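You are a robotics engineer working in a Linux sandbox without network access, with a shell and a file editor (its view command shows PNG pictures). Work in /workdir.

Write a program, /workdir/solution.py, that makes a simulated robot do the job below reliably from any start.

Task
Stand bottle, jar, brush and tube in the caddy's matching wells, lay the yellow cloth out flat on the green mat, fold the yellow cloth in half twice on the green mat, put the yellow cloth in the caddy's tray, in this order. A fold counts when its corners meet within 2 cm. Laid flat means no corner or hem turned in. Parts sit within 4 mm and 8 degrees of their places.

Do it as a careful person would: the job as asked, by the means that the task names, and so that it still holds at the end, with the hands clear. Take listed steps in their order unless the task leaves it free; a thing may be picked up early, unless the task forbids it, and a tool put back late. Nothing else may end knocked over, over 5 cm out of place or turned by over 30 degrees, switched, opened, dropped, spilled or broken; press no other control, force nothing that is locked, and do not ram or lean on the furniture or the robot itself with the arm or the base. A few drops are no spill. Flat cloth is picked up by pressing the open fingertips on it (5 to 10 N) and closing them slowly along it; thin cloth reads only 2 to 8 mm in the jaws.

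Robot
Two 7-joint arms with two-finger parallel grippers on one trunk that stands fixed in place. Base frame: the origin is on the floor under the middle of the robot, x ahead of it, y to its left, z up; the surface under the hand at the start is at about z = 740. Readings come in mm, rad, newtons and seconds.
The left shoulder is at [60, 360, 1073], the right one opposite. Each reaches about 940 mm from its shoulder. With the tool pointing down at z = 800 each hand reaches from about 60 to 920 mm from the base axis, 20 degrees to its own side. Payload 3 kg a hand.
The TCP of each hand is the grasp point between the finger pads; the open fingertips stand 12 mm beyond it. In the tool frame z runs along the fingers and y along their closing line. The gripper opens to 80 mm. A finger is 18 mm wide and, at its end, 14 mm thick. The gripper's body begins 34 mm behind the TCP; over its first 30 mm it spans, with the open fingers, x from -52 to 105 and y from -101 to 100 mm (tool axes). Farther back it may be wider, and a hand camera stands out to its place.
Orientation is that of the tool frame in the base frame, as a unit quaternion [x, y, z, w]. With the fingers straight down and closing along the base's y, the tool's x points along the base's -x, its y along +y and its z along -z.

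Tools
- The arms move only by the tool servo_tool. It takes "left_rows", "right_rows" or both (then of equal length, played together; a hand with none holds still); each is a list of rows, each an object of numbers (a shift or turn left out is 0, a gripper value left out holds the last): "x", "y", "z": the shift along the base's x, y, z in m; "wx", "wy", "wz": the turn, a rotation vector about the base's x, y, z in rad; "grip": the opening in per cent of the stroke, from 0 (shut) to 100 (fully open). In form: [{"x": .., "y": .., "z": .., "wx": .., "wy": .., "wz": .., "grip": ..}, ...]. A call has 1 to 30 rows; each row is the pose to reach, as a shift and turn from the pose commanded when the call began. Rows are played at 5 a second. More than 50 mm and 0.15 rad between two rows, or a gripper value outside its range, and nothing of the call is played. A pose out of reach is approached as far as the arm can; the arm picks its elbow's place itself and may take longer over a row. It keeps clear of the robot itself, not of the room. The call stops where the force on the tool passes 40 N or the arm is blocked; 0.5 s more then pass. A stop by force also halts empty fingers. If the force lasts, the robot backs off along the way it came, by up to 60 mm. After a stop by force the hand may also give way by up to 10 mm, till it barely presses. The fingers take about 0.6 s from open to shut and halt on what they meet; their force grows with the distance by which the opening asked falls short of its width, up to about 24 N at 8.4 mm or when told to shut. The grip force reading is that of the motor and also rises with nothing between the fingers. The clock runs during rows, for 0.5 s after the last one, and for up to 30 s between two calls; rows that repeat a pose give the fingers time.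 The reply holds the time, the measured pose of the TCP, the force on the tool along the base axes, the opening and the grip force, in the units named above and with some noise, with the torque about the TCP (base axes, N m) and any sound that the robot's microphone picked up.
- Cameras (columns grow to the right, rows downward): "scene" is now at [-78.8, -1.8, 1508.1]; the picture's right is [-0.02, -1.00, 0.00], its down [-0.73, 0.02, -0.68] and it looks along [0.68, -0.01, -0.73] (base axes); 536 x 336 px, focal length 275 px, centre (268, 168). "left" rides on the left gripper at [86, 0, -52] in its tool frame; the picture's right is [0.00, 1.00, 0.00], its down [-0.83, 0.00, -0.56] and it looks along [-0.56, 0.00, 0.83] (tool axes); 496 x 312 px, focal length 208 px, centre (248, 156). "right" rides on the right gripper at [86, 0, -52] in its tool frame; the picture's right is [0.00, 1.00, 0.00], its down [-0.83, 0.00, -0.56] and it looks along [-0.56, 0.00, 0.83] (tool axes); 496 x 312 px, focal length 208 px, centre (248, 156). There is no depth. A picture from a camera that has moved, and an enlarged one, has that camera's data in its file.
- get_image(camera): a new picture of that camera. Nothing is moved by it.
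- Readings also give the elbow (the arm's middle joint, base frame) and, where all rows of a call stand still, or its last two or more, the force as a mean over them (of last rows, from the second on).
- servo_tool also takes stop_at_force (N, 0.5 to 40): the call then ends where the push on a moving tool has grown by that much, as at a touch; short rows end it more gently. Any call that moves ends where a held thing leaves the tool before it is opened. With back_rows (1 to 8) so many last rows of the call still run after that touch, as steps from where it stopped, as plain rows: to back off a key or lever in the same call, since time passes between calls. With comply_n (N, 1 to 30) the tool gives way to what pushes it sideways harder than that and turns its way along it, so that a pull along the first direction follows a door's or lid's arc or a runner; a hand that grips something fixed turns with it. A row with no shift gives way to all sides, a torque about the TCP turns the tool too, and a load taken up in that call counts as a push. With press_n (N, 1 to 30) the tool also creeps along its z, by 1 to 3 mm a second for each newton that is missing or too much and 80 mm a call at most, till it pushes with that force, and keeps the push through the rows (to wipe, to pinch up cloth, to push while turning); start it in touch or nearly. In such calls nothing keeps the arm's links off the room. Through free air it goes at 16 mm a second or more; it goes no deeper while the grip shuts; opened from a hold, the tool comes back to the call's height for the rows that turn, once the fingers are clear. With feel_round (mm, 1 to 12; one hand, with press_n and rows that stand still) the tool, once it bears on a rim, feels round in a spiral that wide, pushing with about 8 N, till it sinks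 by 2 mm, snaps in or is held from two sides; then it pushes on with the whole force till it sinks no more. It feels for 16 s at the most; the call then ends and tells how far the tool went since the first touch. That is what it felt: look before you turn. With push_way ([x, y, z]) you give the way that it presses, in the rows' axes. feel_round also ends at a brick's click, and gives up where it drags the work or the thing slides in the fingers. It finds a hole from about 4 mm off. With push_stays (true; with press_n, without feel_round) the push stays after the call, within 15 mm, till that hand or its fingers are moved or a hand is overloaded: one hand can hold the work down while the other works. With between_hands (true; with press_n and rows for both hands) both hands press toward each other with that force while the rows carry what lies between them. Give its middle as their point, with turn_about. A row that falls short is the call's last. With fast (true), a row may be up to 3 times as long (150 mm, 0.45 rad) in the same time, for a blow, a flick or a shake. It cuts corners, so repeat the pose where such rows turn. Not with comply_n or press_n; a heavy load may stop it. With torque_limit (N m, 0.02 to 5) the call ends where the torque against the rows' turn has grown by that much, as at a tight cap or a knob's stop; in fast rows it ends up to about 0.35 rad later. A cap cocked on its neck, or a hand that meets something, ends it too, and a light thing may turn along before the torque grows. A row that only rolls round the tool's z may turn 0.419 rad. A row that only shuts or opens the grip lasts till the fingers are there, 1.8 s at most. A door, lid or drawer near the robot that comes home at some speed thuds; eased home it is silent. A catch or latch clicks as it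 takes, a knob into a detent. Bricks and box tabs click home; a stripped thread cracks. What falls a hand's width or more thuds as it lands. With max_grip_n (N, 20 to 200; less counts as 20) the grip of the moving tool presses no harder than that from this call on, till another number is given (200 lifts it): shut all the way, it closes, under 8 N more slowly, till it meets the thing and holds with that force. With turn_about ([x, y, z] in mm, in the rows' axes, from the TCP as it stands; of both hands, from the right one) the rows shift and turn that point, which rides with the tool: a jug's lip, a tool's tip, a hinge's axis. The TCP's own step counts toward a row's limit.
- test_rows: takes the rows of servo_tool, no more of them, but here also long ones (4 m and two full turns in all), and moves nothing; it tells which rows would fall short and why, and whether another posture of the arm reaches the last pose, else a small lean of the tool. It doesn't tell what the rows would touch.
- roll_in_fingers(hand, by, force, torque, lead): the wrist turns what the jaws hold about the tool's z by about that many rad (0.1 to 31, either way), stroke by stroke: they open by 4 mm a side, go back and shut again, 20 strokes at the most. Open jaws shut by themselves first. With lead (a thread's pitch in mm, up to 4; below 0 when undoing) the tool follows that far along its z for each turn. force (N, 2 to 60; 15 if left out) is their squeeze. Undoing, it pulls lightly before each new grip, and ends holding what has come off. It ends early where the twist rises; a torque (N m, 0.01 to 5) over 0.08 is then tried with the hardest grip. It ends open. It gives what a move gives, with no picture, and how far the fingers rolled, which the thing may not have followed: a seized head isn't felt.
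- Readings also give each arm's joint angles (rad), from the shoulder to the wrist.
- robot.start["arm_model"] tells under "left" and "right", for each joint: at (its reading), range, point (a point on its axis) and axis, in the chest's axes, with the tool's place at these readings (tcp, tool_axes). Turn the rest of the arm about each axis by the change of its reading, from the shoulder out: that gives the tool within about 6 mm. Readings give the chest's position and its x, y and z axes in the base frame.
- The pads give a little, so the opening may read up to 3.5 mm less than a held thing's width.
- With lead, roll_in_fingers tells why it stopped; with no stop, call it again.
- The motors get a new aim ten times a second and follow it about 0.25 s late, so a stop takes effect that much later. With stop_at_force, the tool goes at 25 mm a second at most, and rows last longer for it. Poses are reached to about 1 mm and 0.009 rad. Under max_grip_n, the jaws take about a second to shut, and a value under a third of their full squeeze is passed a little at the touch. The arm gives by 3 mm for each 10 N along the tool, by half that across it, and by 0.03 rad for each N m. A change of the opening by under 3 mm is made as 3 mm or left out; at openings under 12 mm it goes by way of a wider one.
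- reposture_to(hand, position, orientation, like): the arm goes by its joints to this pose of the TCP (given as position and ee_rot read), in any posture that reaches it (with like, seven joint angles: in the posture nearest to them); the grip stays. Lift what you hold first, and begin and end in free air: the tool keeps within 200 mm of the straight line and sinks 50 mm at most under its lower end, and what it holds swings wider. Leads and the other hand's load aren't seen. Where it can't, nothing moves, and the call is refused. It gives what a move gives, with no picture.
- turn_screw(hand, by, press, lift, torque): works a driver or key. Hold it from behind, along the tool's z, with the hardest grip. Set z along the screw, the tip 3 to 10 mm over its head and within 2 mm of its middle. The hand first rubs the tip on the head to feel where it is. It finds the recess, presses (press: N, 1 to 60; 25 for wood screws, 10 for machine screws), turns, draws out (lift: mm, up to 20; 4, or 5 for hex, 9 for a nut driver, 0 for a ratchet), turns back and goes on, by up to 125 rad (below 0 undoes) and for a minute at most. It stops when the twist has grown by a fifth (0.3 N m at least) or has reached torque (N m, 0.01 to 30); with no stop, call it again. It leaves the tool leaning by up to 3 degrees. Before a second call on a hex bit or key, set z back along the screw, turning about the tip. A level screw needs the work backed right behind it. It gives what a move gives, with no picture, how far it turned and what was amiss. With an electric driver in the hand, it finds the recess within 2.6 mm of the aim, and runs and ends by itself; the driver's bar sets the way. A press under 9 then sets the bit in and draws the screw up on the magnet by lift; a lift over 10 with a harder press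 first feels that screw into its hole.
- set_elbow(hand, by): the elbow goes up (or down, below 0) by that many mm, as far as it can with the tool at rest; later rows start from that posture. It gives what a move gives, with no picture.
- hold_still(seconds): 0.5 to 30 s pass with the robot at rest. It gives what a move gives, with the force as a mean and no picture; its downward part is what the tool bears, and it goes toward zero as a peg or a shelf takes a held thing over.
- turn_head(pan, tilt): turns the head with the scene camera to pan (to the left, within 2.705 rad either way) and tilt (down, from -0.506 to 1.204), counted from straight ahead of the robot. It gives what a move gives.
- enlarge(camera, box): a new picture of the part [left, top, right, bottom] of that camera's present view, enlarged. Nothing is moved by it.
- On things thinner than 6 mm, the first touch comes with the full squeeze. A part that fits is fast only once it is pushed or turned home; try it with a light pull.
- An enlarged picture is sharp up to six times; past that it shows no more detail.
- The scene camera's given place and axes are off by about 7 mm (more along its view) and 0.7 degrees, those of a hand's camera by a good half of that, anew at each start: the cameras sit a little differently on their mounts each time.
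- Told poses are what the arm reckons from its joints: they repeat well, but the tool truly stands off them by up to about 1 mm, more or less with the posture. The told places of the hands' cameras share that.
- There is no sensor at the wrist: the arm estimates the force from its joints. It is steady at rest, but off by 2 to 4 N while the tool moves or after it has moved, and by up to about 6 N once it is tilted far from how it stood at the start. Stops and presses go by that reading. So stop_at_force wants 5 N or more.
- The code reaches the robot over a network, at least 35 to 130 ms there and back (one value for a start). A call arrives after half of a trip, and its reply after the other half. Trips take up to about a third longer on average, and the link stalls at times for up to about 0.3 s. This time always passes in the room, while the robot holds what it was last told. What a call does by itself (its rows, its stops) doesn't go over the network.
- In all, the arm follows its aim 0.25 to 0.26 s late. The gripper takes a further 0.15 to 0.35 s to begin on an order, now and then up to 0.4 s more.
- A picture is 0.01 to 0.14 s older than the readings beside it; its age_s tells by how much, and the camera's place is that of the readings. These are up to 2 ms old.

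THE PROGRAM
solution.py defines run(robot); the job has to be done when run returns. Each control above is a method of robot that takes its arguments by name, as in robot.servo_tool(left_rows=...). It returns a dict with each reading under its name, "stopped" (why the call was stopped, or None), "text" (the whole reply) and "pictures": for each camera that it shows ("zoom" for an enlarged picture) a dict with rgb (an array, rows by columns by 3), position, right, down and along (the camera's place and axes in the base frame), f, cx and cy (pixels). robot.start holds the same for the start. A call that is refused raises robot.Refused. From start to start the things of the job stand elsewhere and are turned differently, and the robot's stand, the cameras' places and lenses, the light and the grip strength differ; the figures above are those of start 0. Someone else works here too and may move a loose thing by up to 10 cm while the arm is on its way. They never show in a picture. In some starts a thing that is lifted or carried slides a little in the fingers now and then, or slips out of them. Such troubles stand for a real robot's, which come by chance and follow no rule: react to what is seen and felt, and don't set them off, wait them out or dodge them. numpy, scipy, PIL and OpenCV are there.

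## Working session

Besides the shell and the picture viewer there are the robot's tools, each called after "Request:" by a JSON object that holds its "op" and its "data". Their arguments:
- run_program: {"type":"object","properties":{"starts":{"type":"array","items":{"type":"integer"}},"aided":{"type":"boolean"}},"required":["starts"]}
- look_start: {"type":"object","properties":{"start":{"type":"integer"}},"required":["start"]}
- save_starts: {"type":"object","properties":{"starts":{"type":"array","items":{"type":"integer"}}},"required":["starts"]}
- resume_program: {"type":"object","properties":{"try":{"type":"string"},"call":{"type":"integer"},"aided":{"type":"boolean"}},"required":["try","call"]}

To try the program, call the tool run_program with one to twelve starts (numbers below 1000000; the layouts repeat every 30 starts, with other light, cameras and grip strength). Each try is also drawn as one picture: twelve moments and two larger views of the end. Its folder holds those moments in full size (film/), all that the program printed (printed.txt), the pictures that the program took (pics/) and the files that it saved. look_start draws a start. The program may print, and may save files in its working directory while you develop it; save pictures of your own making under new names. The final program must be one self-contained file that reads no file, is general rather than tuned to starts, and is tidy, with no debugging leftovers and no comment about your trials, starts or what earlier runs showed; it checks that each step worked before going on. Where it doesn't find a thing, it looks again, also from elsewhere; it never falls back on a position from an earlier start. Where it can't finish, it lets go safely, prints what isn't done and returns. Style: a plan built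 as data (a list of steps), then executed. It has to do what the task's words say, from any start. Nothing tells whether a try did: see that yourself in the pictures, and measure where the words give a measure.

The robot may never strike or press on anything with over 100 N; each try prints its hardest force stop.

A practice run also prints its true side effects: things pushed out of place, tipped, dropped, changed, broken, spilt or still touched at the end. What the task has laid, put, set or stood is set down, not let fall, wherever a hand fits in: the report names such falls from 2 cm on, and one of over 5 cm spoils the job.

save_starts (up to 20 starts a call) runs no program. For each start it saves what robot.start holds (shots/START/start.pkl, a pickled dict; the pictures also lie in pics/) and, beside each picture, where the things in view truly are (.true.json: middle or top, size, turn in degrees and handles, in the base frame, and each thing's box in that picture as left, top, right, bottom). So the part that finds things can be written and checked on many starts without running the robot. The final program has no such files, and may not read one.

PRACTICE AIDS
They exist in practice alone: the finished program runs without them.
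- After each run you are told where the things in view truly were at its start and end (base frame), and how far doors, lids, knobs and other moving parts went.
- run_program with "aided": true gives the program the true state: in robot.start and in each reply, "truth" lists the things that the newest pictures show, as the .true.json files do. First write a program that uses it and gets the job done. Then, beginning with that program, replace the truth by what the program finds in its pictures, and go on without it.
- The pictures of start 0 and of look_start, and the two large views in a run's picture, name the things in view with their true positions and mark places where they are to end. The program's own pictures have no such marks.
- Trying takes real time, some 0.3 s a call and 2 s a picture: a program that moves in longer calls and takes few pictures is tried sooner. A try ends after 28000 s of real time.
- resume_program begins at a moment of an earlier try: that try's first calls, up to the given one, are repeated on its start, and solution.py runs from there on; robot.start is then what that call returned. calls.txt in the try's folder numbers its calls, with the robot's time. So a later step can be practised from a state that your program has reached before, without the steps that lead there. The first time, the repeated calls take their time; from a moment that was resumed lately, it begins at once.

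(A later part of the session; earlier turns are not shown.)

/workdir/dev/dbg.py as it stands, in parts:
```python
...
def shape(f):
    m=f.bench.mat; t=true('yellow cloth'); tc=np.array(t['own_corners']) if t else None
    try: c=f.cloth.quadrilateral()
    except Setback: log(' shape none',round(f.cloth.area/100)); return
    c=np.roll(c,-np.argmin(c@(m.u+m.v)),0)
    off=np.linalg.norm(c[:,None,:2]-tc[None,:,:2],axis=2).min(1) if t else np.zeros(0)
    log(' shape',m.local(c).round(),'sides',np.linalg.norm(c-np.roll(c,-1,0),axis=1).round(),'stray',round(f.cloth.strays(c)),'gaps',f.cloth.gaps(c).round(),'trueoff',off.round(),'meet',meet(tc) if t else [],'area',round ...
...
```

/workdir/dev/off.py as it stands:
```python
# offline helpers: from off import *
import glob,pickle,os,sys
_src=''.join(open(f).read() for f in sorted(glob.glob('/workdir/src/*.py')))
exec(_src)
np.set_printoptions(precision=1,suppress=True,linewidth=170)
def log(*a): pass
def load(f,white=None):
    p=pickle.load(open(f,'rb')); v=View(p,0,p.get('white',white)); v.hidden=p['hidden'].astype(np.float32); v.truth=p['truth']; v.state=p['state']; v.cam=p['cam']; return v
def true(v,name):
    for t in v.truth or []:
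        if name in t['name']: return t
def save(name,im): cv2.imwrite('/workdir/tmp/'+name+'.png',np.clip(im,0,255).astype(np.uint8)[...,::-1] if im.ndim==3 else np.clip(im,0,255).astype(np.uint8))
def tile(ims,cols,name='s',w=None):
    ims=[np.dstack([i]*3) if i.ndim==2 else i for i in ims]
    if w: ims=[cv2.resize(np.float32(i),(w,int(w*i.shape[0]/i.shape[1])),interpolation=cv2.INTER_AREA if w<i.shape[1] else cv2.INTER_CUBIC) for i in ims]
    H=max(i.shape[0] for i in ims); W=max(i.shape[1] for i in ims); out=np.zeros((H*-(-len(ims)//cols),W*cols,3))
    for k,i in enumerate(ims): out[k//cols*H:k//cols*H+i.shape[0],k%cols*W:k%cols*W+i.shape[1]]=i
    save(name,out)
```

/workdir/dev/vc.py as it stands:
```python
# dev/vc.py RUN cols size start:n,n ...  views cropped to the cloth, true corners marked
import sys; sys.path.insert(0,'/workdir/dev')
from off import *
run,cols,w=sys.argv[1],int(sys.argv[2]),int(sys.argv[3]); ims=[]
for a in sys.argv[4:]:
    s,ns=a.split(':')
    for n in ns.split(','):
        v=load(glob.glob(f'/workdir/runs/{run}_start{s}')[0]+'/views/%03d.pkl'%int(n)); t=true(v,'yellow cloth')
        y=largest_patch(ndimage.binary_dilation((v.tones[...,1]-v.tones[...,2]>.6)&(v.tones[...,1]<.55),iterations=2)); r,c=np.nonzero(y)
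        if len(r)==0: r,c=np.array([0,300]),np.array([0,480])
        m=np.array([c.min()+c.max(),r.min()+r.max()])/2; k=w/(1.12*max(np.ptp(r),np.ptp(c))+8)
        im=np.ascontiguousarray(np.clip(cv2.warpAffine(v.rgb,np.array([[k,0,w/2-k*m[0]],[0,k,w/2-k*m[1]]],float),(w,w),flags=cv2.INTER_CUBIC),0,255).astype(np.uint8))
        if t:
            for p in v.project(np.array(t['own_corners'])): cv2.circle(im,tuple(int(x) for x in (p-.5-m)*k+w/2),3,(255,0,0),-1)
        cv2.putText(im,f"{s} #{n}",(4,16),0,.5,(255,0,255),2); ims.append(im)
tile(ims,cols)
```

Request:
{"op": "run_program", "data": {"starts": [0,1,2,3,4,5,7,8,9,13,17,24], "aided": true}}

```text
start 0: the program ran to its end; ended at 308 s after 195 calls; force stops 0; side effects: none; picture: runs/039_start0/film.png
truly, at the start (base frame, mm): alcohol bottle middle [477.0, 152.0, 788.0], turned -45.0 degrees; flux jar middle [481.0, 7.0, 765.0], turned -45.0 degrees; dusting brush middle [407.0, 74.0, 783.0], turned -45.0 degrees; swab tube middle [548.0, 81.0, 778.0], turned -45.0 degrees; yellow cloth middle [819.0, -204.0, 758.0], its own corners [[892.0, -138.0, 741.0], [866.0, -225.0, 741.0], [788.0, -258.0, 744.0], [729.0, -131.0, 741.0]], 21% lying open; caddy's tray top [481.0, 78.0, 744.0], turned -45.0 degrees; cleaning caddy middle [506.0, 103.0, 751.0], turned -45.0 degrees
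truly, at the end (base frame, mm): alcohol bottle middle [477.0, 152.0, 788.0], turned -45.0 degrees; flux jar middle [481.0, 7.0, 765.0], turned -45.0 degrees; dusting brush middle [407.0, 74.0, 783.0], turned -45.0 degrees; swab tube middle [548.0, 81.0, 778.0], turned -45.0 degrees; yellow cloth middle [690.0, -125.0, 747.0], its own corners [[727.0, -299.0, 760.0], [748.0, -135.0, 749.0], [704.0, 80.0, 757.0], [540.0, -127.0, 748.0]], 45% lying open; green mat top [827.0, -191.0, 740.0], turned -45.0 degrees; caddy's tray top [481.0, 78.0, 744.0], turned -45.0 degrees; cleaning caddy middle [506.0, 103.0, 751.0], turned -45.0 degrees

start 1: the program ran to its end; ended at 349 s after 218 calls; force stops 0; side effects: none; picture: runs/039_start1/film.png
truly, at the start (base frame, mm): alcohol bottle middle [477.0, 223.0, 788.0], turned -45.0 degrees; flux jar middle [481.0, 78.0, 765.0], turned -45.0 degrees; dusting brush middle [407.0, 145.0, 783.0], turned -45.0 degrees; swab tube middle [548.0, 152.0, 778.0], turned -45.0 degrees; yellow cloth middle [819.0, -133.0, 758.0], its own corners [[892.0, -68.0, 741.0], [866.0, -154.0, 741.0], [788.0, -187.0, 744.0], [729.0, -60.0, 741.0]], 21% lying open; green mat top [827.0, -120.0, 740.0], turned -45.0 degrees; caddy's tray top [481.0, 148.0, 744.0], turned -45.0 degrees; cleaning caddy middle [506.0, 173.0, 751.0], turned -45.0 degrees
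truly, at the end (base frame, mm): alcohol bottle middle [477.0, 223.0, 788.0], turned -45.0 degrees; flux jar middle [481.0, 78.0, 765.0], turned -45.0 degrees; dusting brush middle [407.0, 145.0, 783.0], turned -45.0 degrees; swab tube middle [548.0, 152.0, 778.0], turned -45.0 degrees; yellow cloth middle [692.0, -23.0, 748.0], its own corners [[705.0, -183.0, 741.0], [531.0, -65.0, 741.0], [754.0, 127.0, 741.0], [762.0, 62.0, 741.0]], 52% lying open; green mat top [827.0, -120.0, 740.0], turned -45.0 degrees; caddy's tray top [481.0, 148.0, 744.0], turned -45.0 degrees; cleaning caddy middle [506.0, 173.0, 751.0], turned -45.0 degrees

start 2: the program ran to its end; ended at 204 s after 126 calls; force stops 0; side effects: bench cloth on the floor; picture: runs/039_start2/film.png
truly, at the start (base frame, mm): alcohol bottle middle [477.0, 152.0, 788.0], turned -45.0 degrees; flux jar middle [481.0, 7.0, 765.0], turned -45.0 degrees; dusting brush middle [407.0, 74.0, 783.0], turned -45.0 degrees; swab tube middle [548.0, 81.0, 778.0], turned -45.0 degrees; yellow cloth middle [819.0, -204.0, 758.0], its own corners [[892.0, -138.0, 741.0], [866.0, -225.0, 741.0], [788.0, -258.0, 744.0], [729.0, -131.0, 741.0]], 21% lying open; green mat top [827.0, -191.0, 740.0], turned -45.0 degrees; caddy's tray top [481.0, 78.0, 744.0], turned -45.0 degrees; cleaning caddy middle [506.0, 103.0, 751.0], turned -45.0 degrees
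truly, at the end (base frame, mm): alcohol bottle middle [477.0, 152.0, 788.0], turned -45.0 degrees; flux jar middle [481.0, 7.0, 765.0], turned -45.0 degrees; dusting brush middle [407.0, 74.0, 783.0], turned -45.0 degrees; swab tube middle [548.0, 81.0, 778.0], turned -45.0 degrees; yellow cloth middle [656.0, -222.0, 11.0], its own corners [[551.0, -237.0, 11.0], [583.0, -359.0, 1.0], [561.0, -144.0, 9.0], [716.0, -238.0, 8.0]], 39% lying open; green mat top [827.0, -191.0, 740.0], turned -45.0 degrees; caddy's tray top [481.0, 78.0, 744.0], turned -45.0 degrees; cleaning caddy middle [506.0, 103.0, 751.0], turned -45.0 degrees

start 3: the program ran to its end; ended at 388 s after 230 calls; force stops 1, the hardest at 40 N; side effects: none; picture: runs/039_start3/film.png
truly, at the start (base frame, mm): alcohol bottle middle [442.0, 187.0, 788.0], turned -45.0 degrees; flux jar middle [445.0, 42.0, 765.0], turned -45.0 degrees; dusting brush middle [371.0, 110.0, 783.0], turned -45.0 degrees; swab tube middle [513.0, 117.0, 778.0], turned -45.0 degrees; yellow cloth middle [784.0, -168.0, 758.0], its own corners [[857.0, -103.0, 741.0], [831.0, -190.0, 741.0], [752.0, -223.0, 744.0], [694.0, -95.0, 741.0]], 21% lying open; green mat top [792.0, -156.0, 740.0], turned -45.0 degrees; caddy's tray top [445.0, 113.0, 744.0], turned -45.0 degrees; cleaning caddy middle [470.0, 138.0, 751.0], turned -45.0 degrees
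truly, at the end (base frame, mm): alcohol bottle middle [442.0, 187.0, 788.0], turned -45.0 degrees; flux jar middle [445.0, 42.0, 765.0], turned -45.0 degrees; dusting brush middle [371.0, 110.0, 783.0], turned -45.0 degrees; swab tube middle [513.0, 117.0, 778.0], turned -45.0 degrees; yellow cloth middle [679.0, -72.0, 742.0], its own corners [[671.0, -266.0, 757.0], [478.0, -61.0, 741.0], [696.0, 132.0, 747.0], [874.0, -99.0, 741.0]], 90% lying open; green mat top [792.0, -156.0, 740.0], turned -45.0 degrees; caddy's tray top [445.0, 113.0, 744.0], turned -45.0 degrees; cleaning caddy middle [470.0, 138.0, 751.0], turned -45.0 degrees

start 4: the program ran to its end; ended at 350 s after 213 calls; force stops 2, the hardest at 40 N; side effects: none; picture: runs/039_start4/film.png
truly, at the start (base frame, mm): alcohol bottle middle [477.0, 152.0, 788.0], turned -45.0 degrees; flux jar middle [481.0, 7.0, 765.0], turned -45.0 degrees; dusting brush middle [407.0, 74.0, 783.0], turned -45.0 degrees; swab tube middle [548.0, 81.0, 778.0], turned -45.0 degrees; yellow cloth middle [819.0, -204.0, 758.0], its own corners [[892.0, -138.0, 741.0], [866.0, -225.0, 741.0], [788.0, -258.0, 744.0], [729.0, -131.0, 741.0]], 21% lying open; green mat top [827.0, -191.0, 740.0], turned -45.0 degrees; caddy's tray top [481.0, 78.0, 744.0], turned -45.0 degrees; cleaning caddy middle [506.0, 103.0, 751.0], turned -45.0 degrees
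truly, at the end (base frame, mm): alcohol bottle middle [477.0, 152.0, 788.0], turned -45.0 degrees; flux jar middle [481.0, 7.0, 765.0], turned -45.0 degrees; dusting brush middle [407.0, 74.0, 783.0], turned -45.0 degrees; swab tube middle [548.0, 81.0, 778.0], turned -45.0 degrees; yellow cloth middle [693.0, -111.0, 742.0], its own corners [[489.0, -111.0, 743.0], [687.0, -311.0, 741.0], [897.0, -119.0, 741.0], [694.0, 90.0, 745.0]], 93% lying open; green mat top [827.0, -191.0, 740.0], turned -45.0 degrees; caddy's tray top [481.0, 78.0, 744.0], turned -45.0 degrees; cleaning caddy middle [506.0, 103.0, 751.0], turned -45.0 degrees

start 5: the program ran to its end; ended at 328 s after 199 calls; force stops 0; side effects: none; picture: runs/039_start5/film.png
truly, at the start (base frame, mm): alcohol bottle middle [477.0, 152.0, 788.0], turned -45.0 degrees; flux jar middle [481.0, 7.0, 765.0], turned -45.0 degrees; dusting brush middle [407.0, 74.0, 783.0], turned -45.0 degrees; swab tube middle [548.0, 81.0, 778.0], turned -45.0 degrees; yellow cloth middle [819.0, -204.0, 758.0], its own corners [[892.0, -138.0, 741.0], [866.0, -225.0, 741.0], [788.0, -258.0, 744.0], [729.0, -131.0, 741.0]], 21% lying open; green mat top [827.0, -191.0, 740.0], turned -45.0 degrees; caddy's tray top [481.0, 78.0, 744.0], turned -45.0 degrees; cleaning caddy middle [506.0, 103.0, 751.0], turned -45.0 degrees
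truly, at the end (base frame, mm): alcohol bottle middle [477.0, 152.0, 788.0], turned -45.0 degrees; flux jar middle [481.0, 7.0, 765.0], turned -45.0 degrees; dusting brush middle [407.0, 74.0, 783.0], turned -45.0 degrees; swab tube middle [548.0, 81.0, 778.0], turned -45.0 degrees; yellow cloth middle [710.0, -133.0, 746.0], its own corners [[737.0, -307.0, 741.0], [565.0, -115.0, 741.0], [761.0, 45.0, 742.0], [745.0, -102.0, 757.0]], 70% lying open; green mat top [827.0, -191.0, 740.0], turned -45.0 degrees; caddy's tray top [481.0, 78.0, 744.0], turned -45.0 degrees; cleaning caddy middle [506.0, 103.0, 751.0], turned -45.0 degrees

start 7: the program ran to its end; ended at 412 s after 250 calls; force stops 0; side effects: none; picture: runs/039_start7/film.png
truly, at the start (base frame, mm): alcohol bottle middle [477.0, 223.0, 788.0], turned -45.0 degrees; flux jar middle [481.0, 78.0, 765.0], turned -45.0 degrees; dusting brush middle [407.0, 145.0, 783.0], turned -45.0 degrees; swab tube middle [548.0, 152.0, 778.0], turned -45.0 degrees; yellow cloth middle [819.0, -133.0, 758.0], its own corners [[892.0, -68.0, 741.0], [866.0, -154.0, 741.0], [788.0, -187.0, 744.0], [729.0, -60.0, 741.0]], 21% lying open; green mat top [827.0, -120.0, 740.0], turned -45.0 degrees; caddy's tray top [481.0, 148.0, 744.0], turned -45.0 degrees; cleaning caddy middle [506.0, 173.0, 751.0], turned -45.0 degrees
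truly, at the end (base frame, mm): alcohol bottle middle [477.0, 223.0, 788.0], turned -45.0 degrees; flux jar middle [481.0, 78.0, 765.0], turned -45.0 degrees; dusting brush middle [407.0, 145.0, 783.0], turned -45.0 degrees; swab tube middle [548.0, 152.0, 778.0], turned -45.0 degrees; yellow cloth middle [749.0, 26.0, 744.0], its own corners [[733.0, 207.0, 761.0], [685.0, 2.0, 742.0], [692.0, -171.0, 741.0], [859.0, -47.0, 753.0]], 63% lying open; green mat top [827.0, -120.0, 740.0], turned -45.0 degrees; caddy's tray top [481.0, 148.0, 744.0], turned -45.0 degrees; cleaning caddy middle [506.0, 173.0, 751.0], turned -45.0 degrees

start 8: the program ran to its end; ended at 386 s after 232 calls; force stops 1, the hardest at 40 N; side effects: none; picture: runs/039_start8/film.png
truly, at the start (base frame, mm): alcohol bottle middle [442.0, 258.0, 788.0], turned -45.0 degrees; flux jar middle [445.0, 113.0, 765.0], turned -45.0 degrees; dusting brush middle [371.0, 180.0, 783.0], turned -45.0 degrees; swab tube middle [513.0, 187.0, 778.0], turned -45.0 degrees; yellow cloth middle [784.0, -98.0, 758.0], its own corners [[857.0, -32.0, 741.0], [831.0, -119.0, 741.0], [752.0, -152.0, 744.0], [694.0, -24.0, 741.0]], 21% lying open; green mat top [792.0, -85.0, 740.0], turned -45.0 degrees; caddy's tray top [445.0, 184.0, 744.0], turned -45.0 degrees; cleaning caddy middle [470.0, 209.0, 751.0], turned -45.0 degrees
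truly, at the end (base frame, mm): alcohol bottle middle [442.0, 258.0, 788.0], turned -45.0 degrees; flux jar middle [445.0, 113.0, 765.0], turned -45.0 degrees; dusting brush middle [371.0, 180.0, 783.0], turned -45.0 degrees; swab tube middle [513.0, 187.0, 778.0], turned -45.0 degrees; yellow cloth middle [697.0, -9.0, 742.0], its own corners [[692.0, -218.0, 748.0], [504.0, -7.0, 741.0], [700.0, 203.0, 744.0], [891.0, -14.0, 741.0]], 91% lying open; green mat top [792.0, -85.0, 740.0], turned -45.0 degrees; caddy's tray top [445.0, 184.0, 744.0], turned -45.0 degrees; cleaning caddy middle [470.0, 209.0, 751.0], turned -45.0 degrees

start 9: the program ran to its end; ended at 278 s after 176 calls; force stops 0; side effects: none; picture: runs/039_start9/film.png
truly, at the start (base frame, mm): alcohol bottle middle [477.0, 152.0, 788.0], turned -45.0 degrees; flux jar middle [481.0, 7.0, 765.0], turned -45.0 degrees; dusting brush middle [407.0, 74.0, 783.0], turned -45.0 degrees; swab tube middle [548.0, 81.0, 778.0], turned -45.0 degrees; yellow cloth middle [819.0, -204.0, 758.0], its own corners [[892.0, -138.0, 741.0], [866.0, -225.0, 741.0], [788.0, -258.0, 744.0], [729.0, -131.0, 741.0]], 21% lying open; green mat top [827.0, -191.0, 740.0], turned -45.0 degrees; caddy's tray top [481.0, 78.0, 744.0], turned -45.0 degrees; cleaning caddy middle [506.0, 103.0, 751.0], turned -45.0 degrees
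truly, at the end (base frame, mm): alcohol bottle middle [477.0, 152.0, 788.0], turned -45.0 degrees; flux jar middle [481.0, 7.0, 765.0], turned -45.0 degrees; dusting brush middle [407.0, 74.0, 783.0], turned -45.0 degrees; swab tube middle [548.0, 81.0, 778.0], turned -45.0 degrees; yellow cloth middle [722.0, -130.0, 742.0], its own corners [[521.0, -93.0, 741.0], [678.0, -326.0, 749.0], [922.0, -173.0, 741.0], [747.0, -15.0, 741.0]], 90% lying open; green mat top [827.0, -191.0, 740.0], turned -45.0 degrees; caddy's tray top [481.0, 78.0, 744.0], turned -45.0 degrees; cleaning caddy middle [506.0, 103.0, 751.0], turned -45.0 degrees

start 13: the program ran to its end; ended at 407 s after 230 calls; force stops 1, the hardest at 40 N; side effects: none; picture: runs/039_start13/film.png
truly, at the start (base frame, mm): alcohol bottle middle [442.0, 187.0, 788.0], turned -45.0 degrees; flux jar middle [445.0, 42.0, 765.0], turned -45.0 degrees; dusting brush middle [371.0, 110.0, 783.0], turned -45.0 degrees; swab tube middle [513.0, 117.0, 778.0], turned -45.0 degrees; yellow cloth middle [784.0, -168.0, 758.0], its own corners [[857.0, -103.0, 741.0], [831.0, -190.0, 741.0], [752.0, -223.0, 744.0], [694.0, -95.0, 741.0]], 21% lying open; green mat top [792.0, -156.0, 740.0], turned -45.0 degrees; caddy's tray top [445.0, 113.0, 744.0], turned -45.0 degrees; cleaning caddy middle [470.0, 138.0, 751.0], turned -45.0 degrees
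truly, at the end (base frame, mm): alcohol bottle middle [442.0, 187.0, 788.0], turned -45.0 degrees; flux jar middle [445.0, 42.0, 765.0], turned -45.0 degrees; dusting brush middle [371.0, 110.0, 783.0], turned -45.0 degrees; swab tube middle [513.0, 117.0, 778.0], turned -45.0 degrees; yellow cloth middle [687.0, -50.0, 744.0], its own corners [[652.0, -247.0, 741.0], [563.0, -82.0, 745.0], [733.0, 122.0, 765.0], [873.0, -60.0, 741.0]], 77% lying open; green mat top [792.0, -156.0, 740.0], turned -45.0 degrees; caddy's tray top [445.0, 113.0, 744.0], turned -45.0 degrees; cleaning caddy middle [470.0, 138.0, 751.0], turned -45.0 degrees

start 17: the program ran to its end; ended at 393 s after 242 calls; force stops 0; side effects: none; picture: runs/039_start17/film.png
truly, at the start (base frame, mm): alcohol bottle middle [407.0, 223.0, 788.0], turned -45.0 degrees; flux jar middle [410.0, 78.0, 765.0], turned -45.0 degrees; dusting brush middle [336.0, 145.0, 783.0], turned -45.0 degrees; swab tube middle [477.0, 152.0, 778.0], turned -45.0 degrees; yellow cloth middle [749.0, -133.0, 758.0], its own corners [[822.0, -68.0, 741.0], [795.0, -154.0, 741.0], [717.0, -187.0, 744.0], [659.0, -60.0, 741.0]], 21% lying open; green mat top [757.0, -120.0, 740.0], turned -45.0 degrees; caddy's tray top [410.0, 148.0, 744.0], turned -45.0 degrees; cleaning caddy middle [435.0, 173.0, 751.0], turned -45.0 degrees
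truly, at the end (base frame, mm): alcohol bottle middle [407.0, 223.0, 788.0], turned -45.0 degrees; flux jar middle [410.0, 78.0, 765.0], turned -45.0 degrees; dusting brush middle [336.0, 145.0, 783.0], turned -45.0 degrees; swab tube middle [477.0, 152.0, 778.0], turned -45.0 degrees; yellow cloth middle [610.0, -36.0, 742.0], its own corners [[619.0, -239.0, 744.0], [411.0, -47.0, 741.0], [600.0, 166.0, 741.0], [812.0, -34.0, 742.0]], 91% lying open; green mat top [757.0, -120.0, 740.0], turned -45.0 degrees; caddy's tray top [410.0, 148.0, 744.0], turned -45.0 degrees; cleaning caddy middle [435.0, 173.0, 751.0], turned -45.0 degrees

start 24: the program ran to its end; ended at 444 s after 274 calls; force stops 0; side effects: none; picture: runs/039_start24/film.png
truly, at the start (base frame, mm): alcohol bottle middle [407.0, 223.0, 788.0], turned -45.0 degrees; flux jar middle [410.0, 78.0, 765.0], turned -45.0 degrees; dusting brush middle [336.0, 145.0, 783.0], turned -45.0 degrees; swab tube middle [477.0, 152.0, 778.0], turned -45.0 degrees; yellow cloth middle [749.0, -133.0, 758.0], its own corners [[822.0, -68.0, 741.0], [795.0, -154.0, 741.0], [717.0, -187.0, 744.0], [659.0, -60.0, 741.0]], 21% lying open; green mat top [757.0, -120.0, 740.0], turned -45.0 degrees; caddy's tray top [410.0, 148.0, 744.0], turned -45.0 degrees; cleaning caddy middle [435.0, 173.0, 751.0], turned -45.0 degrees
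truly, at the end (base frame, mm): alcohol bottle middle [407.0, 223.0, 788.0], turned -45.0 degrees; flux jar middle [410.0, 78.0, 765.0], turned -45.0 degrees; dusting brush middle [336.0, 145.0, 783.0], turned -45.0 degrees; swab tube middle [477.0, 152.0, 778.0], turned -45.0 degrees; yellow cloth middle [637.0, -34.0, 742.0], its own corners [[432.0, -15.0, 744.0], [614.0, -233.0, 742.0], [836.0, -69.0, 741.0], [663.0, 162.0, 745.0]], 92% lying open; green mat top [757.0, -120.0, 740.0], turned -45.0 degrees; caddy's tray top [410.0, 148.0, 744.0], turned -45.0 degrees; cleaning caddy middle [435.0, 173.0, 751.0], turned -45.0 degrees
```

```bash
cd /workdir && for s in 0 1 2 3 4 5 7 8 9 13 17 24; do echo "== $s"; grep -E "^ACT (over|side|iron|near|spread)|SETBACK| shape|STOP.*40 N" runs/039_start$s*/log.txt | sed -E 's/\.0//g; s/, /,/g; s/ shape \[\[.*\]\] sides/  sides/; s/meet \[[^]]*\]//; s/ACT //' | cut -c1-130 | tr '\n' ' ' | sed 's/  sides/\n  sides/g'; echo; done
```

```text
== 0

  sides [114,185,120,215] stray 24 gaps [25,27,26,0] trueoff [28,63,69,30]  area 194 spread SETBACK 139.9 lay : an arm fell short of its aim ['lay_out','trail_side','hang'] 
  sides [107,152,183,215] stray 56 gaps [9,33,5,34] trueoff [69,42,89,47]  area 227 spread  shape none 354 near  shape none 384 
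== 1
runs/039_start1/log.txt:
  sides [120,181,119,221] stray 23 gaps [30,25,27,0] trueoff [32,56,72,33]  area 193 runs/039_start1/log.txt:spread runs/039_start1/log.txt:
  sides [288,252,237,271] stray 29 gaps [29,13,33,3] trueoff [55,15,102,42]  area 641 runs/039_start1/log.txt:spread runs/039_start1/log.txt:
  sides [233,237,304,295] stray 36 gaps [36,10,15,48] trueoff [101,10,73,100]  area 605 runs/039_start1/log.txt:spread runs/039_start1/log.txt:
  sides [257,330,132,250] stray 50 gaps [35,20,24,39] trueoff [39,52,22,110]  area 453 runs/039_start13/log.txt:
  sides [121,177,116,218] stray 23 gaps [30,26,24,1] trueoff [37,58,62,25]  area 191 runs/039_start13/log.txt:spread runs/039_start13/log.txt: shape none 514 runs/039_start13/log.txt:near runs/039_start13/log.txt:
  sides [275,266,242,304] stray 18 gaps [10,8,20,5] trueoff [12,32,83,11]  area 723 runs/039_start13/log.txt:iron3 runs/039_start13/log.txt:iron0 runs/039_start13/log.txt:SETBACK 225.4 smooth : a part of the cloth lies out of reach ['smooth','stroke','_stroke_poses'] runs/039_start13/log.txt:iron1 runs/039_start13/log.txt:
  sides [263,259,271,286] stray 31 gaps [9,2,43,0] trueoff [13,24,100,4]  area 707 runs/039_start13/log.txt:over runs/039_start13/log.txt:
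  sides [244,232,250,257] stray 23 gaps [0,2,2,8] trueoff [0,39,73,44]  area 614 runs/039_start13/log.txt:iron3 runs/039_start13/log.txt:SETBACK 286 smooth : a part of the cloth lies out of reach ['smooth','stroke','_stroke_poses'] runs/039_start13/log.txt:iron0 runs/039_start13/log.txt:iron1 runs/039_start13/log.txt:
  sides [283,234,247,247] stray 21 gaps [3,7,8,25] trueoff [23,8,84,60]  area 611 runs/039_start13/log.txt:side runs/039_start13/log.txt:
  sides [252,300,224,266] stray 10 gaps [3,2,11,12] trueoff [30,7,14,78]  area 662 runs/039_start13/log.txt:iron3 runs/039_start13/log.txt:iron0 runs/039_start13/log.txt:SETBACK 385.2 smooth : a part of the cloth lies out of reach ['smooth','stroke','_stroke_poses'] runs/039_start13/log.txt:iron1 runs/039_start13/log.txt:STOP 397.3 stopped in row 18 (right hand): the force on the tool passed its limit at 40 N (the readin runs/039_start13/log.txt:
  sides [200,289,258,286] stray 31 gaps [1,10,6,2] trueoff [19,8,2,27]  area 678 runs/039_start17/log.txt:
  sides [131,168,116,226] stray 23 gaps [37,21,25,1] trueoff [46,51,65,27]  area 190 runs/039_start17/log.txt:spread runs/039_start17/log.txt: shape none 505 runs/039_start17/log.txt:near runs/039_start17/log.txt:
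  sides [259,283,260,279] stray 30 gaps [9,4,5,8] trueoff [30,10,2,37]  area 736 runs/039_start17/log.txt:iron3 runs/039_start17/log.txt:iron0 runs/039_start17/log.txt:SETBACK 189.3 smooth : a part of the cloth lies out of reach ['smooth','stroke','_stroke_poses'] runs/039_start17/log.txt:iron1 runs/039_start17/log.txt:
  sides [247,279,266,275] stray 17 gaps [3,3,4,3] trueoff [30,7,7,16]  area 723 runs/039_start17/log.txt:over runs/039_start17/log.txt:
  sides [255,251,227,246] stray 15 gaps [7,5,18,13] trueoff [40,5,63,36]  area 593 runs/039_start17/log.txt:iron3 runs/039_start17/log.txt:iron0 runs/039_start17/log.txt:SETBACK 260.2 smooth : a part of the cloth lies out of reach ['smooth','stroke','_stroke_poses'] runs/039_start17/log.txt:iron1 runs/039_start17/log.txt:
  sides [278,264,285,294] stray 41 gaps [5,3,50,17] trueoff [6,9,120,24]  area 748 runs/039_start17/log.txt:side runs/039_start17/log.txt:
  sides [279,281,274,248] stray 21 gaps [8,3,7,9] trueoff [13,7,0,24]  area 729 runs/039_start17/log.txt:iron3 runs/039_start17/log.txt:iron0 runs/039_start17/log.txt:iron1 runs/039_start17/log.txt:
  sides [276,269,286,291] stray 15 gaps [6,10,1,6] trueoff [7,16,7,4]  area 798 
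== 2
runs/039_start2/log.txt:
  sides [117,183,120,219] stray 23 gaps [29,25,27,1] trueoff [33,61,69,29]  area 194 runs/039_start2/log.txt:spread runs/039_start2/log.txt: shape none 378 runs/039_start2/log.txt:spread runs/039_start2/log.txt:SETBACK 164.6 lay : a tip of the cloth lies out of reach ['lay_out','find_an_edge','take_tip'] runs/039_start2/log.txt:
  sides [71,75,68,77] stray 11 gaps [2,14,9,13] trueoff [521,584,547,482]  area 50 runs/039_start2/log.txt:spread runs/039_start2/log.txt:SETBACK 191.5 lay : the cloth could not be pinched up ['lay_out','find_an_edge','take_hem'] runs/039_start2/log.txt:
  sides [72,75,68,77] stray 12 gaps [2,15,9,14] trueoff [520,584,546,482]  area 50 runs/039_start24/log.txt:
  sides [114,187,117,214] stray 26 gaps [25,30,24,1] trueoff [31,66,65,26]  area 193 runs/039_start24/log.txt:spread runs/039_start24/log.txt:SETBACK 91.5 lay : a tip of the cloth lies out of reach ['lay_out','find_an_edge','take_tip'] runs/039_start24/log.txt:
  sides [216,187,292,249] stray 16 gaps [14,0,11,16] trueoff [18,14,118,62]  area 541 runs/039_start24/log.txt:spread runs/039_start24/log.txt:
  sides [243,256,203,298] stray 52 gaps [10,9,28,22] trueoff [9,8,48,38]  area 564 runs/039_start24/log.txt:near runs/039_start24/log.txt:
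  sides [189,265,296,314] stray 56 gaps [7,1,16,15] trueoff [6,39,21,22]  area 709 runs/039_start24/log.txt:iron3 runs/039_start24/log.txt:iron0 runs/039_start24/log.txt:SETBACK 251.3 smooth : a part of the cloth lies out of reach ['smooth','stroke','_stroke_poses'] runs/039_start24/log.txt:iron1 runs/039_start24/log.txt:
  sides [241,285,299,271] stray 8 gaps [1,6,8,0] trueoff [4,28,6,5]  area 750 runs/039_start24/log.txt:over runs/039_start24/log.txt:
  sides [298,259,277,239] stray 32 gaps [6,3,35,18] trueoff [5,3,72,49]  area 696 runs/039_start24/log.txt:iron3 runs/039_start24/log.txt:iron0 runs/039_start24/log.txt:iron1 runs/039_start24/log.txt:
  sides [284,214,295,317] stray 13 gaps [3,2,11,22] trueoff [5,9,60,32]  area 737 runs/039_start24/log.txt:side runs/039_start24/log.txt:
  sides [293,295,289,291] stray 8 gaps [0,10,2,6] trueoff [3,4,7,11]  area 853 runs/039_start24/log.txt:iron3 runs/039_start24/log.txt:iron0 runs/039_start24/log.txt:iron1 runs/039_start24/log.txt:
  sides [280,271,286,297] stray 9 gaps [2,3,0,6] trueoff [10,13,6,13]  area 815 
== 3

  sides [127,171,117,225] stray 23 gaps [36,20,25,1] trueoff [41,51,68,31]  area 190 spread  shape none 494 near 
  sides [286,293,290,287] stray 8 gaps [2,7,1,11] trueoff [8,9,5,5]  area 835 iron3 iron0 iron1 STOP 214.4 stopped in row 14 (right hand): the force on the tool passed its limit at 40 N (the readin 
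  sides [263,270,291,296] stray 23 gaps [3,3,8,10] trueoff [5,20,4,9]  area 792 over 
  sides [294,244,280,254] stray 20 gaps [5,6,6,28] trueoff [7,7,50,54]  area 705 iron3 iron0 SETBACK 275.6 smooth : a part of the cloth lies out of reach ['smooth','stroke','_stroke_poses'] iron1 
  sides [265,223,272,319] stray 22 gaps [14,4,12,20] trueoff [18,16,67,19]  area 688 side 
  sides [298,283,281,295] stray 6 gaps [8,3,1,2] trueoff [6,8,7,7]  area 839 iron3 iron0 iron1 
  sides [273,265,280,293] stray 13 gaps [2,1,1,8] trueoff [6,12,6,13]  area 783 
== 4

  sides [127,174,118,224] stray 23 gaps [34,23,26,0] trueoff [39,52,68,30]  area 193 spread SETBACK 93.8 lay : a tip of the cloth lies out of reach ['lay_out','find_an_edge','take_tip'] 
  sides [339,185,307,211] stray 36 gaps [39,4,18,6] trueoff [42,3,103,59]  area 586 near 
  sides [293,289,292,295] stray 5 gaps [6,2,0,3] trueoff [9,0,1,6]  area 858 iron3 iron0 SETBACK 171.9 smooth : a part of the cloth lies out of reach ['smooth','stroke','_stroke_poses'] iron1 
  sides [275,273,289,283] stray 16 gaps [5,7,0,2] trueoff [10,17,0,2]  area 802 over 
  sides [297,251,286,250] stray 11 gaps [4,4,1,7] trueoff [2,2,35,76]  area 732 iron3 iron0 SETBACK 244.1 smooth : a part of the cloth lies out of reach ['smooth','stroke','_stroke_poses'] iron1 STOP 254.9 stopped in row 16 (right hand): the force on the tool passed its limit at 40 N (the readin  shape none 698 side 
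  sides [255,299,304,246] stray 42 gaps [2,10,13,1] trueoff [41,11,12,2]  area 760 iron3 iron0 iron1 STOP 340.7 stopped in row 17 (right hand): the force on the tool passed its limit at 40 N (the readin 
  sides [271,287,296,278] stray 10 gaps [0,2,10,3] trueoff [9,12,9,2]  area 809 
== 5

  sides [113,186,118,213] stray 24 gaps [26,28,26,0] trueoff [31,66,68,29]  area 191 spread 
  sides [175,274,107,282] stray 50 gaps [9,14,22,9] trueoff [37,88,96,18]  area 328 spread 
  sides [257,296,191,264] stray 32 gaps [5,35,2,7] trueoff [9,54,8,14]  area 607 spread 
  sides [301,248,204,263] stray 25 gaps [15,18,28,14] trueoff [36,23,108,31]  area 604 
== 7

  sides [114,185,117,214] stray 24 gaps [27,27,27,0] trueoff [33,67,67,27]  area 189 spread 
  sides [233,263,118,315] stray 45 gaps [22,22,50,6] trueoff [23,88,72,5]  area 445 spread 
  sides [306,247,142,293] stray 22 gaps [15,35,2,2] trueoff [17,35,50,23]  area 537 near 
  sides [285,282,264,292] stray 13 gaps [7,5,3,9] trueoff [9,8,2,22]  area 782 iron3 iron0 iron1 
  sides [278,279,283,282] stray 8 gaps [4,6,0,1] trueoff [8,7,6,2]  area 803 over 
  sides [353,255,257,257] stray 72 gaps [113,5,11,9] trueoff [162,8,39,67]  area 618 iron3 iron0 SETBACK 381.1 smooth : a part of the cloth lies out of reach ['smooth','stroke','_stroke_poses'] iron1  shape none 542 side SETBACK 403.3 side : the cloth is no longer where it lay ['<lambda>','throw_flat','take_edge']  shape none 542 iron3 SETBACK 409.4 smooth : the cloth has no four straight edges ['smooth','corners','quadrilateral'] iron0 SETBACK 409.4 smooth : the cloth has no four straight edges ['smooth','corners','quadrilateral'] iron1 SETBACK 409.4 smooth : the cloth has no four straight edges ['smooth','corners','quadrilateral']  shape none 542 
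== 8

  sides [130,170,117,227] stray 23 gaps [37,20,25,1] trueoff [42,48,70,32]  area 192 spread  shape none 510 near 
  sides [296,285,286,287] stray 19 gaps [9,5,8,3] trueoff [12,5,4,8]  area 830 iron3 iron0 iron1 
  sides [275,271,288,291] stray 13 gaps [3,2,9,9] trueoff [9,12,6,9]  area 800 over 
  sides [296,248,277,245] stray 22 gaps [6,9,14,4] trueoff [7,10,62,64]  area 697 iron3 iron0 SETBACK 282.7 smooth : a part of the cloth lies out of reach ['smooth','stroke','_stroke_poses'] iron1 STOP 294.5 stopped in row 18 (right hand): the force on the tool passed its limit at 40 N (the readin 
  sides [280,265,250,296] stray 23 gaps [13,10,9,0] trueoff [17,14,19,7]  area 754 side 
  sides [295,289,284,293] stray 6 gaps [8,1,4,2] trueoff [7,1,3,8]  area 846 iron3 iron0 SETBACK 367.5 smooth : an arm fell short of its aim ['smooth','stroke','move'] iron1 
  sides [278,269,282,284] stray 12 gaps [3,7,1,4] trueoff [2,10,7,9]  area 790 
== 9

  sides [135,166,118,231] stray 23 gaps [42,17,26,1] trueoff [45,44,71,32]  area 191 spread  shape none 712 near SETBACK 158.6 lay : the cloth lies out of reach ['lay_out','throw_flat','take_edge']  shape none 711 iron3 SETBACK 164.4 smooth : the cloth has no four straight edges ['smooth','corners','quadrilateral'] iron0 SETBACK 164.4 smooth : the cloth has no four straight edges ['smooth','corners','quadrilateral'] iron1 SETBACK 164.4 smooth : the cloth has no four straight edges ['smooth','corners','quadrilateral']  shape none 711 over SETBACK 166.2 over : the cloth lies out of reach ['<lambda>','turn_over','take_edge']  shape none 712 iron3 SETBACK 172.7 smooth : the cloth has no four straight edges ['smooth','corners','quadrilateral'] iron0 SETBACK 172.7 smooth : the cloth has no four straight edges ['smooth','corners','quadrilateral']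 iron1 SETBACK 172.7 smooth : the cloth has no four straight edges ['smooth','corners','quadrilateral']  shape none 713 side 
  sides [286,302,287,274] stray 27 gaps [1,8,10,36] trueoff [8,9,7,72]  area 810 iron3 iron0 iron1 
  sides [273,286,287,275] stray 27 gaps [1,5,7,37] trueoff [9,7,4,75]  area 781 
== 13

  sides [121,177,116,218] stray 23 gaps [30,26,24,1] trueoff [37,58,62,25]  area 191 spread  shape none 514 near 
  sides [275,266,242,304] stray 18 gaps [10,8,20,5] trueoff [12,32,83,11]  area 723 iron3 iron0 SETBACK 225.4 smooth : a part of the cloth lies out of reach ['smooth','stroke','_stroke_poses'] iron1 
  sides [263,259,271,286] stray 31 gaps [9,2,43,0] trueoff [13,24,100,4]  area 707 over 
  sides [244,232,250,257] stray 23 gaps [0,2,2,8] trueoff [0,39,73,44]  area 614 iron3 SETBACK 286 smooth : a part of the cloth lies out of reach ['smooth','stroke','_stroke_poses'] iron0 iron1 
  sides [283,234,247,247] stray 21 gaps [3,7,8,25] trueoff [23,8,84,60]  area 611 side 
  sides [252,300,224,266] stray 10 gaps [3,2,11,12] trueoff [30,7,14,78]  area 662 iron3 iron0 SETBACK 385.2 smooth : a part of the cloth lies out of reach ['smooth','stroke','_stroke_poses'] iron1 STOP 397.3 stopped in row 18 (right hand): the force on the tool passed its limit at 40 N (the readin 
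  sides [200,289,258,286] stray 31 gaps [1,10,6,2] trueoff [19,8,2,27]  area 678 
== 17

  sides [131,168,116,226] stray 23 gaps [37,21,25,1] trueoff [46,51,65,27]  area 190 spread  shape none 505 near 
  sides [259,283,260,279] stray 30 gaps [9,4,5,8] trueoff [30,10,2,37]  area 736 iron3 iron0 SETBACK 189.3 smooth : a part of the cloth lies out of reach ['smooth','stroke','_stroke_poses'] iron1 
  sides [247,279,266,275] stray 17 gaps [3,3,4,3] trueoff [30,7,7,16]  area 723 over 
  sides [255,251,227,246] stray 15 gaps [7,5,18,13] trueoff [40,5,63,36]  area 593 iron3 iron0 SETBACK 260.2 smooth : a part of the cloth lies out of reach ['smooth','stroke','_stroke_poses'] iron1 
  sides [278,264,285,294] stray 41 gaps [5,3,50,17] trueoff [6,9,120,24]  area 748 side 
  sides [279,281,274,248] stray 21 gaps [8,3,7,9] trueoff [13,7,0,24]  area 729 iron3 iron0 iron1 
  sides [276,269,286,291] stray 15 gaps [6,10,1,6] trueoff [7,16,7,4]  area 798 
== 24

  sides [114,187,117,214] stray 26 gaps [25,30,24,1] trueoff [31,66,65,26]  area 193 spread SETBACK 91.5 lay : a tip of the cloth lies out of reach ['lay_out','find_an_edge','take_tip'] 
  sides [216,187,292,249] stray 16 gaps [14,0,11,16] trueoff [18,14,118,62]  area 541 spread 
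  sides [243,256,203,298] stray 52 gaps [10,9,28,22] trueoff [9,8,48,38]  area 564 near 
  sides [189,265,296,314] stray 56 gaps [7,1,16,15] trueoff [6,39,21,22]  area 709 iron3 iron0 SETBACK 251.3 smooth : a part of the cloth lies out of reach ['smooth','stroke','_stroke_poses'] iron1 
  sides [241,285,299,271] stray 8 gaps [1,6,8,0] trueoff [4,28,6,5]  area 750 over 
  sides [298,259,277,239] stray 32 gaps [6,3,35,18] trueoff [5,3,72,49]  area 696 iron3 iron0 iron1 
  sides [284,214,295,317] stray 13 gaps [3,2,11,22] trueoff [5,9,60,32]  area 737 side 
  sides [293,295,289,291] stray 8 gaps [0,10,2,6] trueoff [3,4,7,11]  area 853 iron3 iron0 iron1 
  sides [280,271,286,297] stray 9 gaps [2,3,0,6] trueoff [10,13,6,13]  area 815 
```

```bash
cd /workdir && grep -E "TRUE survey|ACT" runs/039_start4/log.txt | cut -c1-30 | tr '\n' ' '; echo; sed -n '/ACT iron3/,/ACT over/p' runs/039_start4/log.txt | head -24 | cut -c1-220; echo; sed -n '/ACT spread/,$p' runs/039_start2/log.txt | cut -c1-170 | head -42 | tail -24
```

```text
  TRUE survey #11 [[8, 83, 1], ACT lay ACT spread   TRUE survey #20 [[-295, 36,  ACT lay ACT near   TRUE survey #29 [[-262, -158 ACT iron3 ACT iron0 ACT iron1   TRUE survey #33 [[-253, -150 ACT over   TRUE survey #39 [[-257, 57,  ACT iron3 ACT iron0 ACT iron1   TRUE survey #43 [[-274, 172, ACT side   TRUE survey #50 [[-269, -179 ACT iron3 ACT iron0 ACT iron1   TRUE survey #55 [[-295, -184 
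ACT iron3
 stroke left [-204.8, 80.3] [-258.6, 139.8] pin [-110.9, -23.5] [0.0, 0.0, -1.6] [0.0, 0.0, 1.5]
  stroked ([-258.0, 139.0], np.float64(13.9), [-0.4, -2.9, 4.0]) ([-110.0, -21.0], np.float64(13.6), [-0.8, 0.4, 14.2])
  TRUE stroked #30 [[-268, -141, 5], [-265, 139, 2], [18, 131, 4], [17, -159, 1]] 0.93 12.0
ACT iron0
SETBACK 171.9 smooth : a part of the cloth lies out of reach ['smooth', 'stroke', '_stroke_poses']
ACT iron1
 stroke right [-31.7, -108.1] [22.5, -170.2] pin [-123.8, -2.6] [0.0, 0.0, 1.5] [0.2, -0.2, -1.6]
  stroked ([21.0, -168.0], np.float64(14.1), [1.5, 3.8, 3.8]) ([-119.0, -2.0], np.float64(16.8), [-1.4, -0.5, 15.4])
  TRUE stroked #31 [[-253, -150, 4], [-251, 139, 2], [39, 110, 4], [18, -178, 4]] 0.91 13.0
 unwound left 193.0 [-0.3, -0.5, 0.2, 2.6, 0.1, 1.0, -0.2]
  TRUE survey #33 [[-253, -150, 4], [-251, 139, 2], [39, 110, 4], [18, -178, 4]] 0.91 13.0
 shape [[-261.0, -145.0], [13.0, -161.0], [39.0, 111.0], [-249.0, 138.0]] sides [275.0, 273.0, 289.0, 283.0] stray 16 gaps [5.0, 7.0, 0.0, 2.0] trueoff [10.0, 17.0, 0.0, 2.0] meet [273.0, 289.0, 289.0, 291.0, 392.0, 415.
ACT over
ACT iron3
 stroke left [-214.2, 68.3] [-259.7, 173.9] pin [-158.8, -60.2] [0.0, 0.0, -2.0] [0.0, 0.0, 1.2]
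  stroked ([-259.0, 173.0], np.float64(14.8), [-2.1, -1.6, 5.5]) ([-158.0, -58.0], np.float64(13.6), [0.2, 0.1, 14.3])
  TRUE stroked #40 [[-269, 180, 8], [-301, -106, 2], [-7, -131, 1], [-40, 65, 3]] 0.77 26.0
ACT iron0
SETBACK 244.1 smooth : a part of the cloth lies out of reach ['smooth', 'stroke', '_stroke_poses']
ACT iron1
 stroke right [-58.7, -96.1] [-28.7, -183.1] pin [-104.4, 36.2] [0.0, 0.0, 1.1] [0.4, -0.2, -2.0]
STOP 254.9 stopped in row 16 (right hand): the force on the tool passed its limit at 40 N (the readin
  stroked ([-31.0, -177.0], np.float64(12.4), [-1.1, 2.4, -1.2]) ([-96.0, 38.0], np.float64(18.5), [0.5, 0.4, 2.2])

 pinch right 107.4 [-150.7, -59.3] 40 lean 0.0 z 15.0 w 2.0 42.0 OK
STOP 114.1 stopped in row 9 (right hand): the force on the tool changed by as much as was asked; the 
 stretch 114.1 247.71
  TRUE preside #21 [[-107, 5, 288], [0, -95, 220], [116, -46, 158], [113, -168, 266]] 0.2 307.0
  TRUE landed #22 [[-208, 122, 11], [-188, -32, 1], [-31, -61, 1], [-211, -161, 2]] 0.4 35.0
 unwound right 131.3 [-0.3, -0.3, 0.1, 2.5, 0.0, 1.0, -0.2]
  TRUE survey #24 [[-226, 103, 6], [-203, -44, 1], [-41, -63, 1], [-228, -178, 2]] 0.43 35.0
 shape none 378
ACT lay
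 whole 203.75 [2.3, 11.4] True
ACT spread
  TRUE pinched #25 [[-227, 90, 6], [-206, -57, 1], [-48, -78, 1], [-215, -192, 10]] 0.42 35.0
 pinch right 148.0 [-162.1, -162.5] 42.0 lean 0.0 z 14.2 w 2.0 42.0 OK
  TRUE hang #26 [[-242, -23, 158], [-285, 124, 72], [-262, 2, 237], [-219, 78, 420]] 0.15 422.0
  TRUE take_tip #27 [[-120, -174, 1], [-121, 81, 1], [-132, -127, 10], [13, -153, 131]] 0.35 132.0
 tip [-106.5, 57.0] 77 235
SETBACK 164.6 lay : a tip of the cloth lies out of reach ['lay_out', 'find_an_edge', 'take_tip']
 unwound right 187.8 [0.5, -0.1, 0.1, 2.1, 0.0, 1.1, -0.2]
  TRUE survey #33 [[-160, -233, -729], [-51, -296, -739], [-219, -160, -731], [-43, -116, -732]] 0.39 -697.0
 shape [[477.0, -93.0], [537.0, -56.0], [490.0, 3.0], [431.0, -31.0]] sides [71.0, 75.0, 68.0, 77.0] stray 11 gaps [2.0, 14.0, 9.0, 13.0] trueoff [521.0, 584.0, 547.0, 48
ACT lay
ACT spread
SETBACK 191.5 lay : the cloth could not be pinched up ['lay_out', 'find_an_edge', 'take_hem']
  TRUE survey #39 [[-160, -233, -729], [-51, -296, -739], [-219, -160, -731], [-43, -116, -732]] 0.39 -697.0
```

```bash
cd /workdir && python dev/vc.py 039 4 330 4:29,33,39,43 3:31,35,41,45 24:43,47,54,58 >/dev/null; grep -h "TRUE survey" runs/039_start3/log.txt runs/039_start24/log.txt | awk '{printf $3" "}'; awk '$1>158 && $1<190' runs/039_start2/trace.txt | cut -c1-230
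```

```text
#11 #24 #31 #36 #42 #46 #53 #58 #11 #20 #33 #40 #44 #50 #55 #62 #67 161.3 15  r [688.2, -280.9, 870.4] F[-0.1, 1.0, -0.5] w2.0 g42.2 
164.6 13  l [687.9, -45.4, 889.9] F[-0.8, 1.2, 0.6] w79.8 g0.1 
167.7 12  l [451.2, 400.1, 1050.2] F[-0.3, 0.6, 1.7] w79.8 g0.0 
171.4 16  r [724.1, -52.1, 1040.0] F[-0.5, -0.7, 0.9] w2.0 g42.0 
174.0 10  r [680.4, -94.9, 800.5] F[-0.4, 0.0, 0.9] w2.0 g42.3 
176.0 7 {'stop_at_force': 10} r [680.5, -94.4, 769.4] F[0.1, -0.4, 0.6] w2.0 g41.9 
177.6 1  r [680.5, -94.4, 769.5] F[0.1, -0.4, 0.4] w59.7 g0.1 
181.1 14  r [479.2, -450.1, 1050.2] F[-0.7, 0.9, -0.4] w79.8 g0.0 
183.4 8  r [631.6, -200.5, 1070.2] F[-0.2, -0.3, 0.1] w79.8 g0.1 
186.1 6  r [489.5, -58.1, 1070.0] F[0.4, -0.5, 0.2] w79.8 g0.1 
```

View /workdir/tmp/s.png

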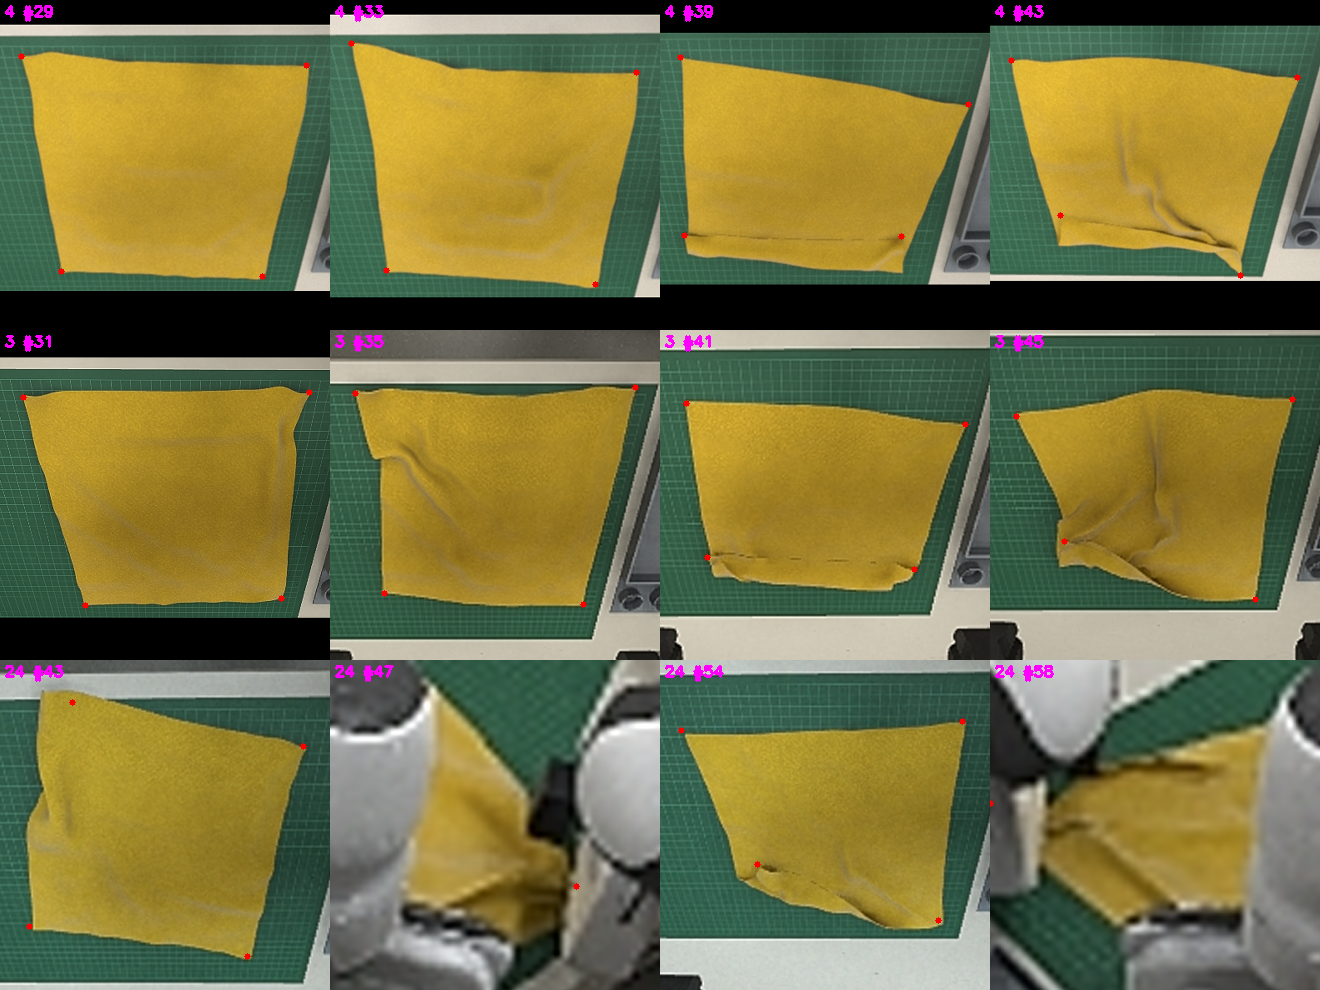

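```bash
cd /workdir && ls runs/039_start2/film/ && python - <<'EOF'
import cv2,glob,numpy as np
fs=sorted(glob.glob('/workdir/runs/039_start2/film/*'))
ims=[cv2.imread(f) for f in fs]
print([i.shape for i in ims][-6:])
sel=[cv2.resize(i,(640,int(640*i.shape[0]/i.shape[1]))) for i in ims[8:12]]
h=min(s.shape[0] for s in sel); sel=[s[:h] for s in sel]
cv2.imwrite('/workdir/tmp/s.png',np.vstack([np.hstack(sel[:2]),np.hstack(sel[2:])]))
EOF
sed -n '/class Bench/,$p' src/20_see.py
```

```text
00_0s.png
01_15s.png
02_42s.png
03_59s.png
04_72s.png
05_86s.png
06_105s.png
07_116s.png
08_129s.png
09_148s.png
10_178s.png
11_204s.png
[(400, 640, 3), (400, 640, 3), (400, 640, 3), (400, 640, 3), (400, 640, 3), (400, 640, 3)]
```

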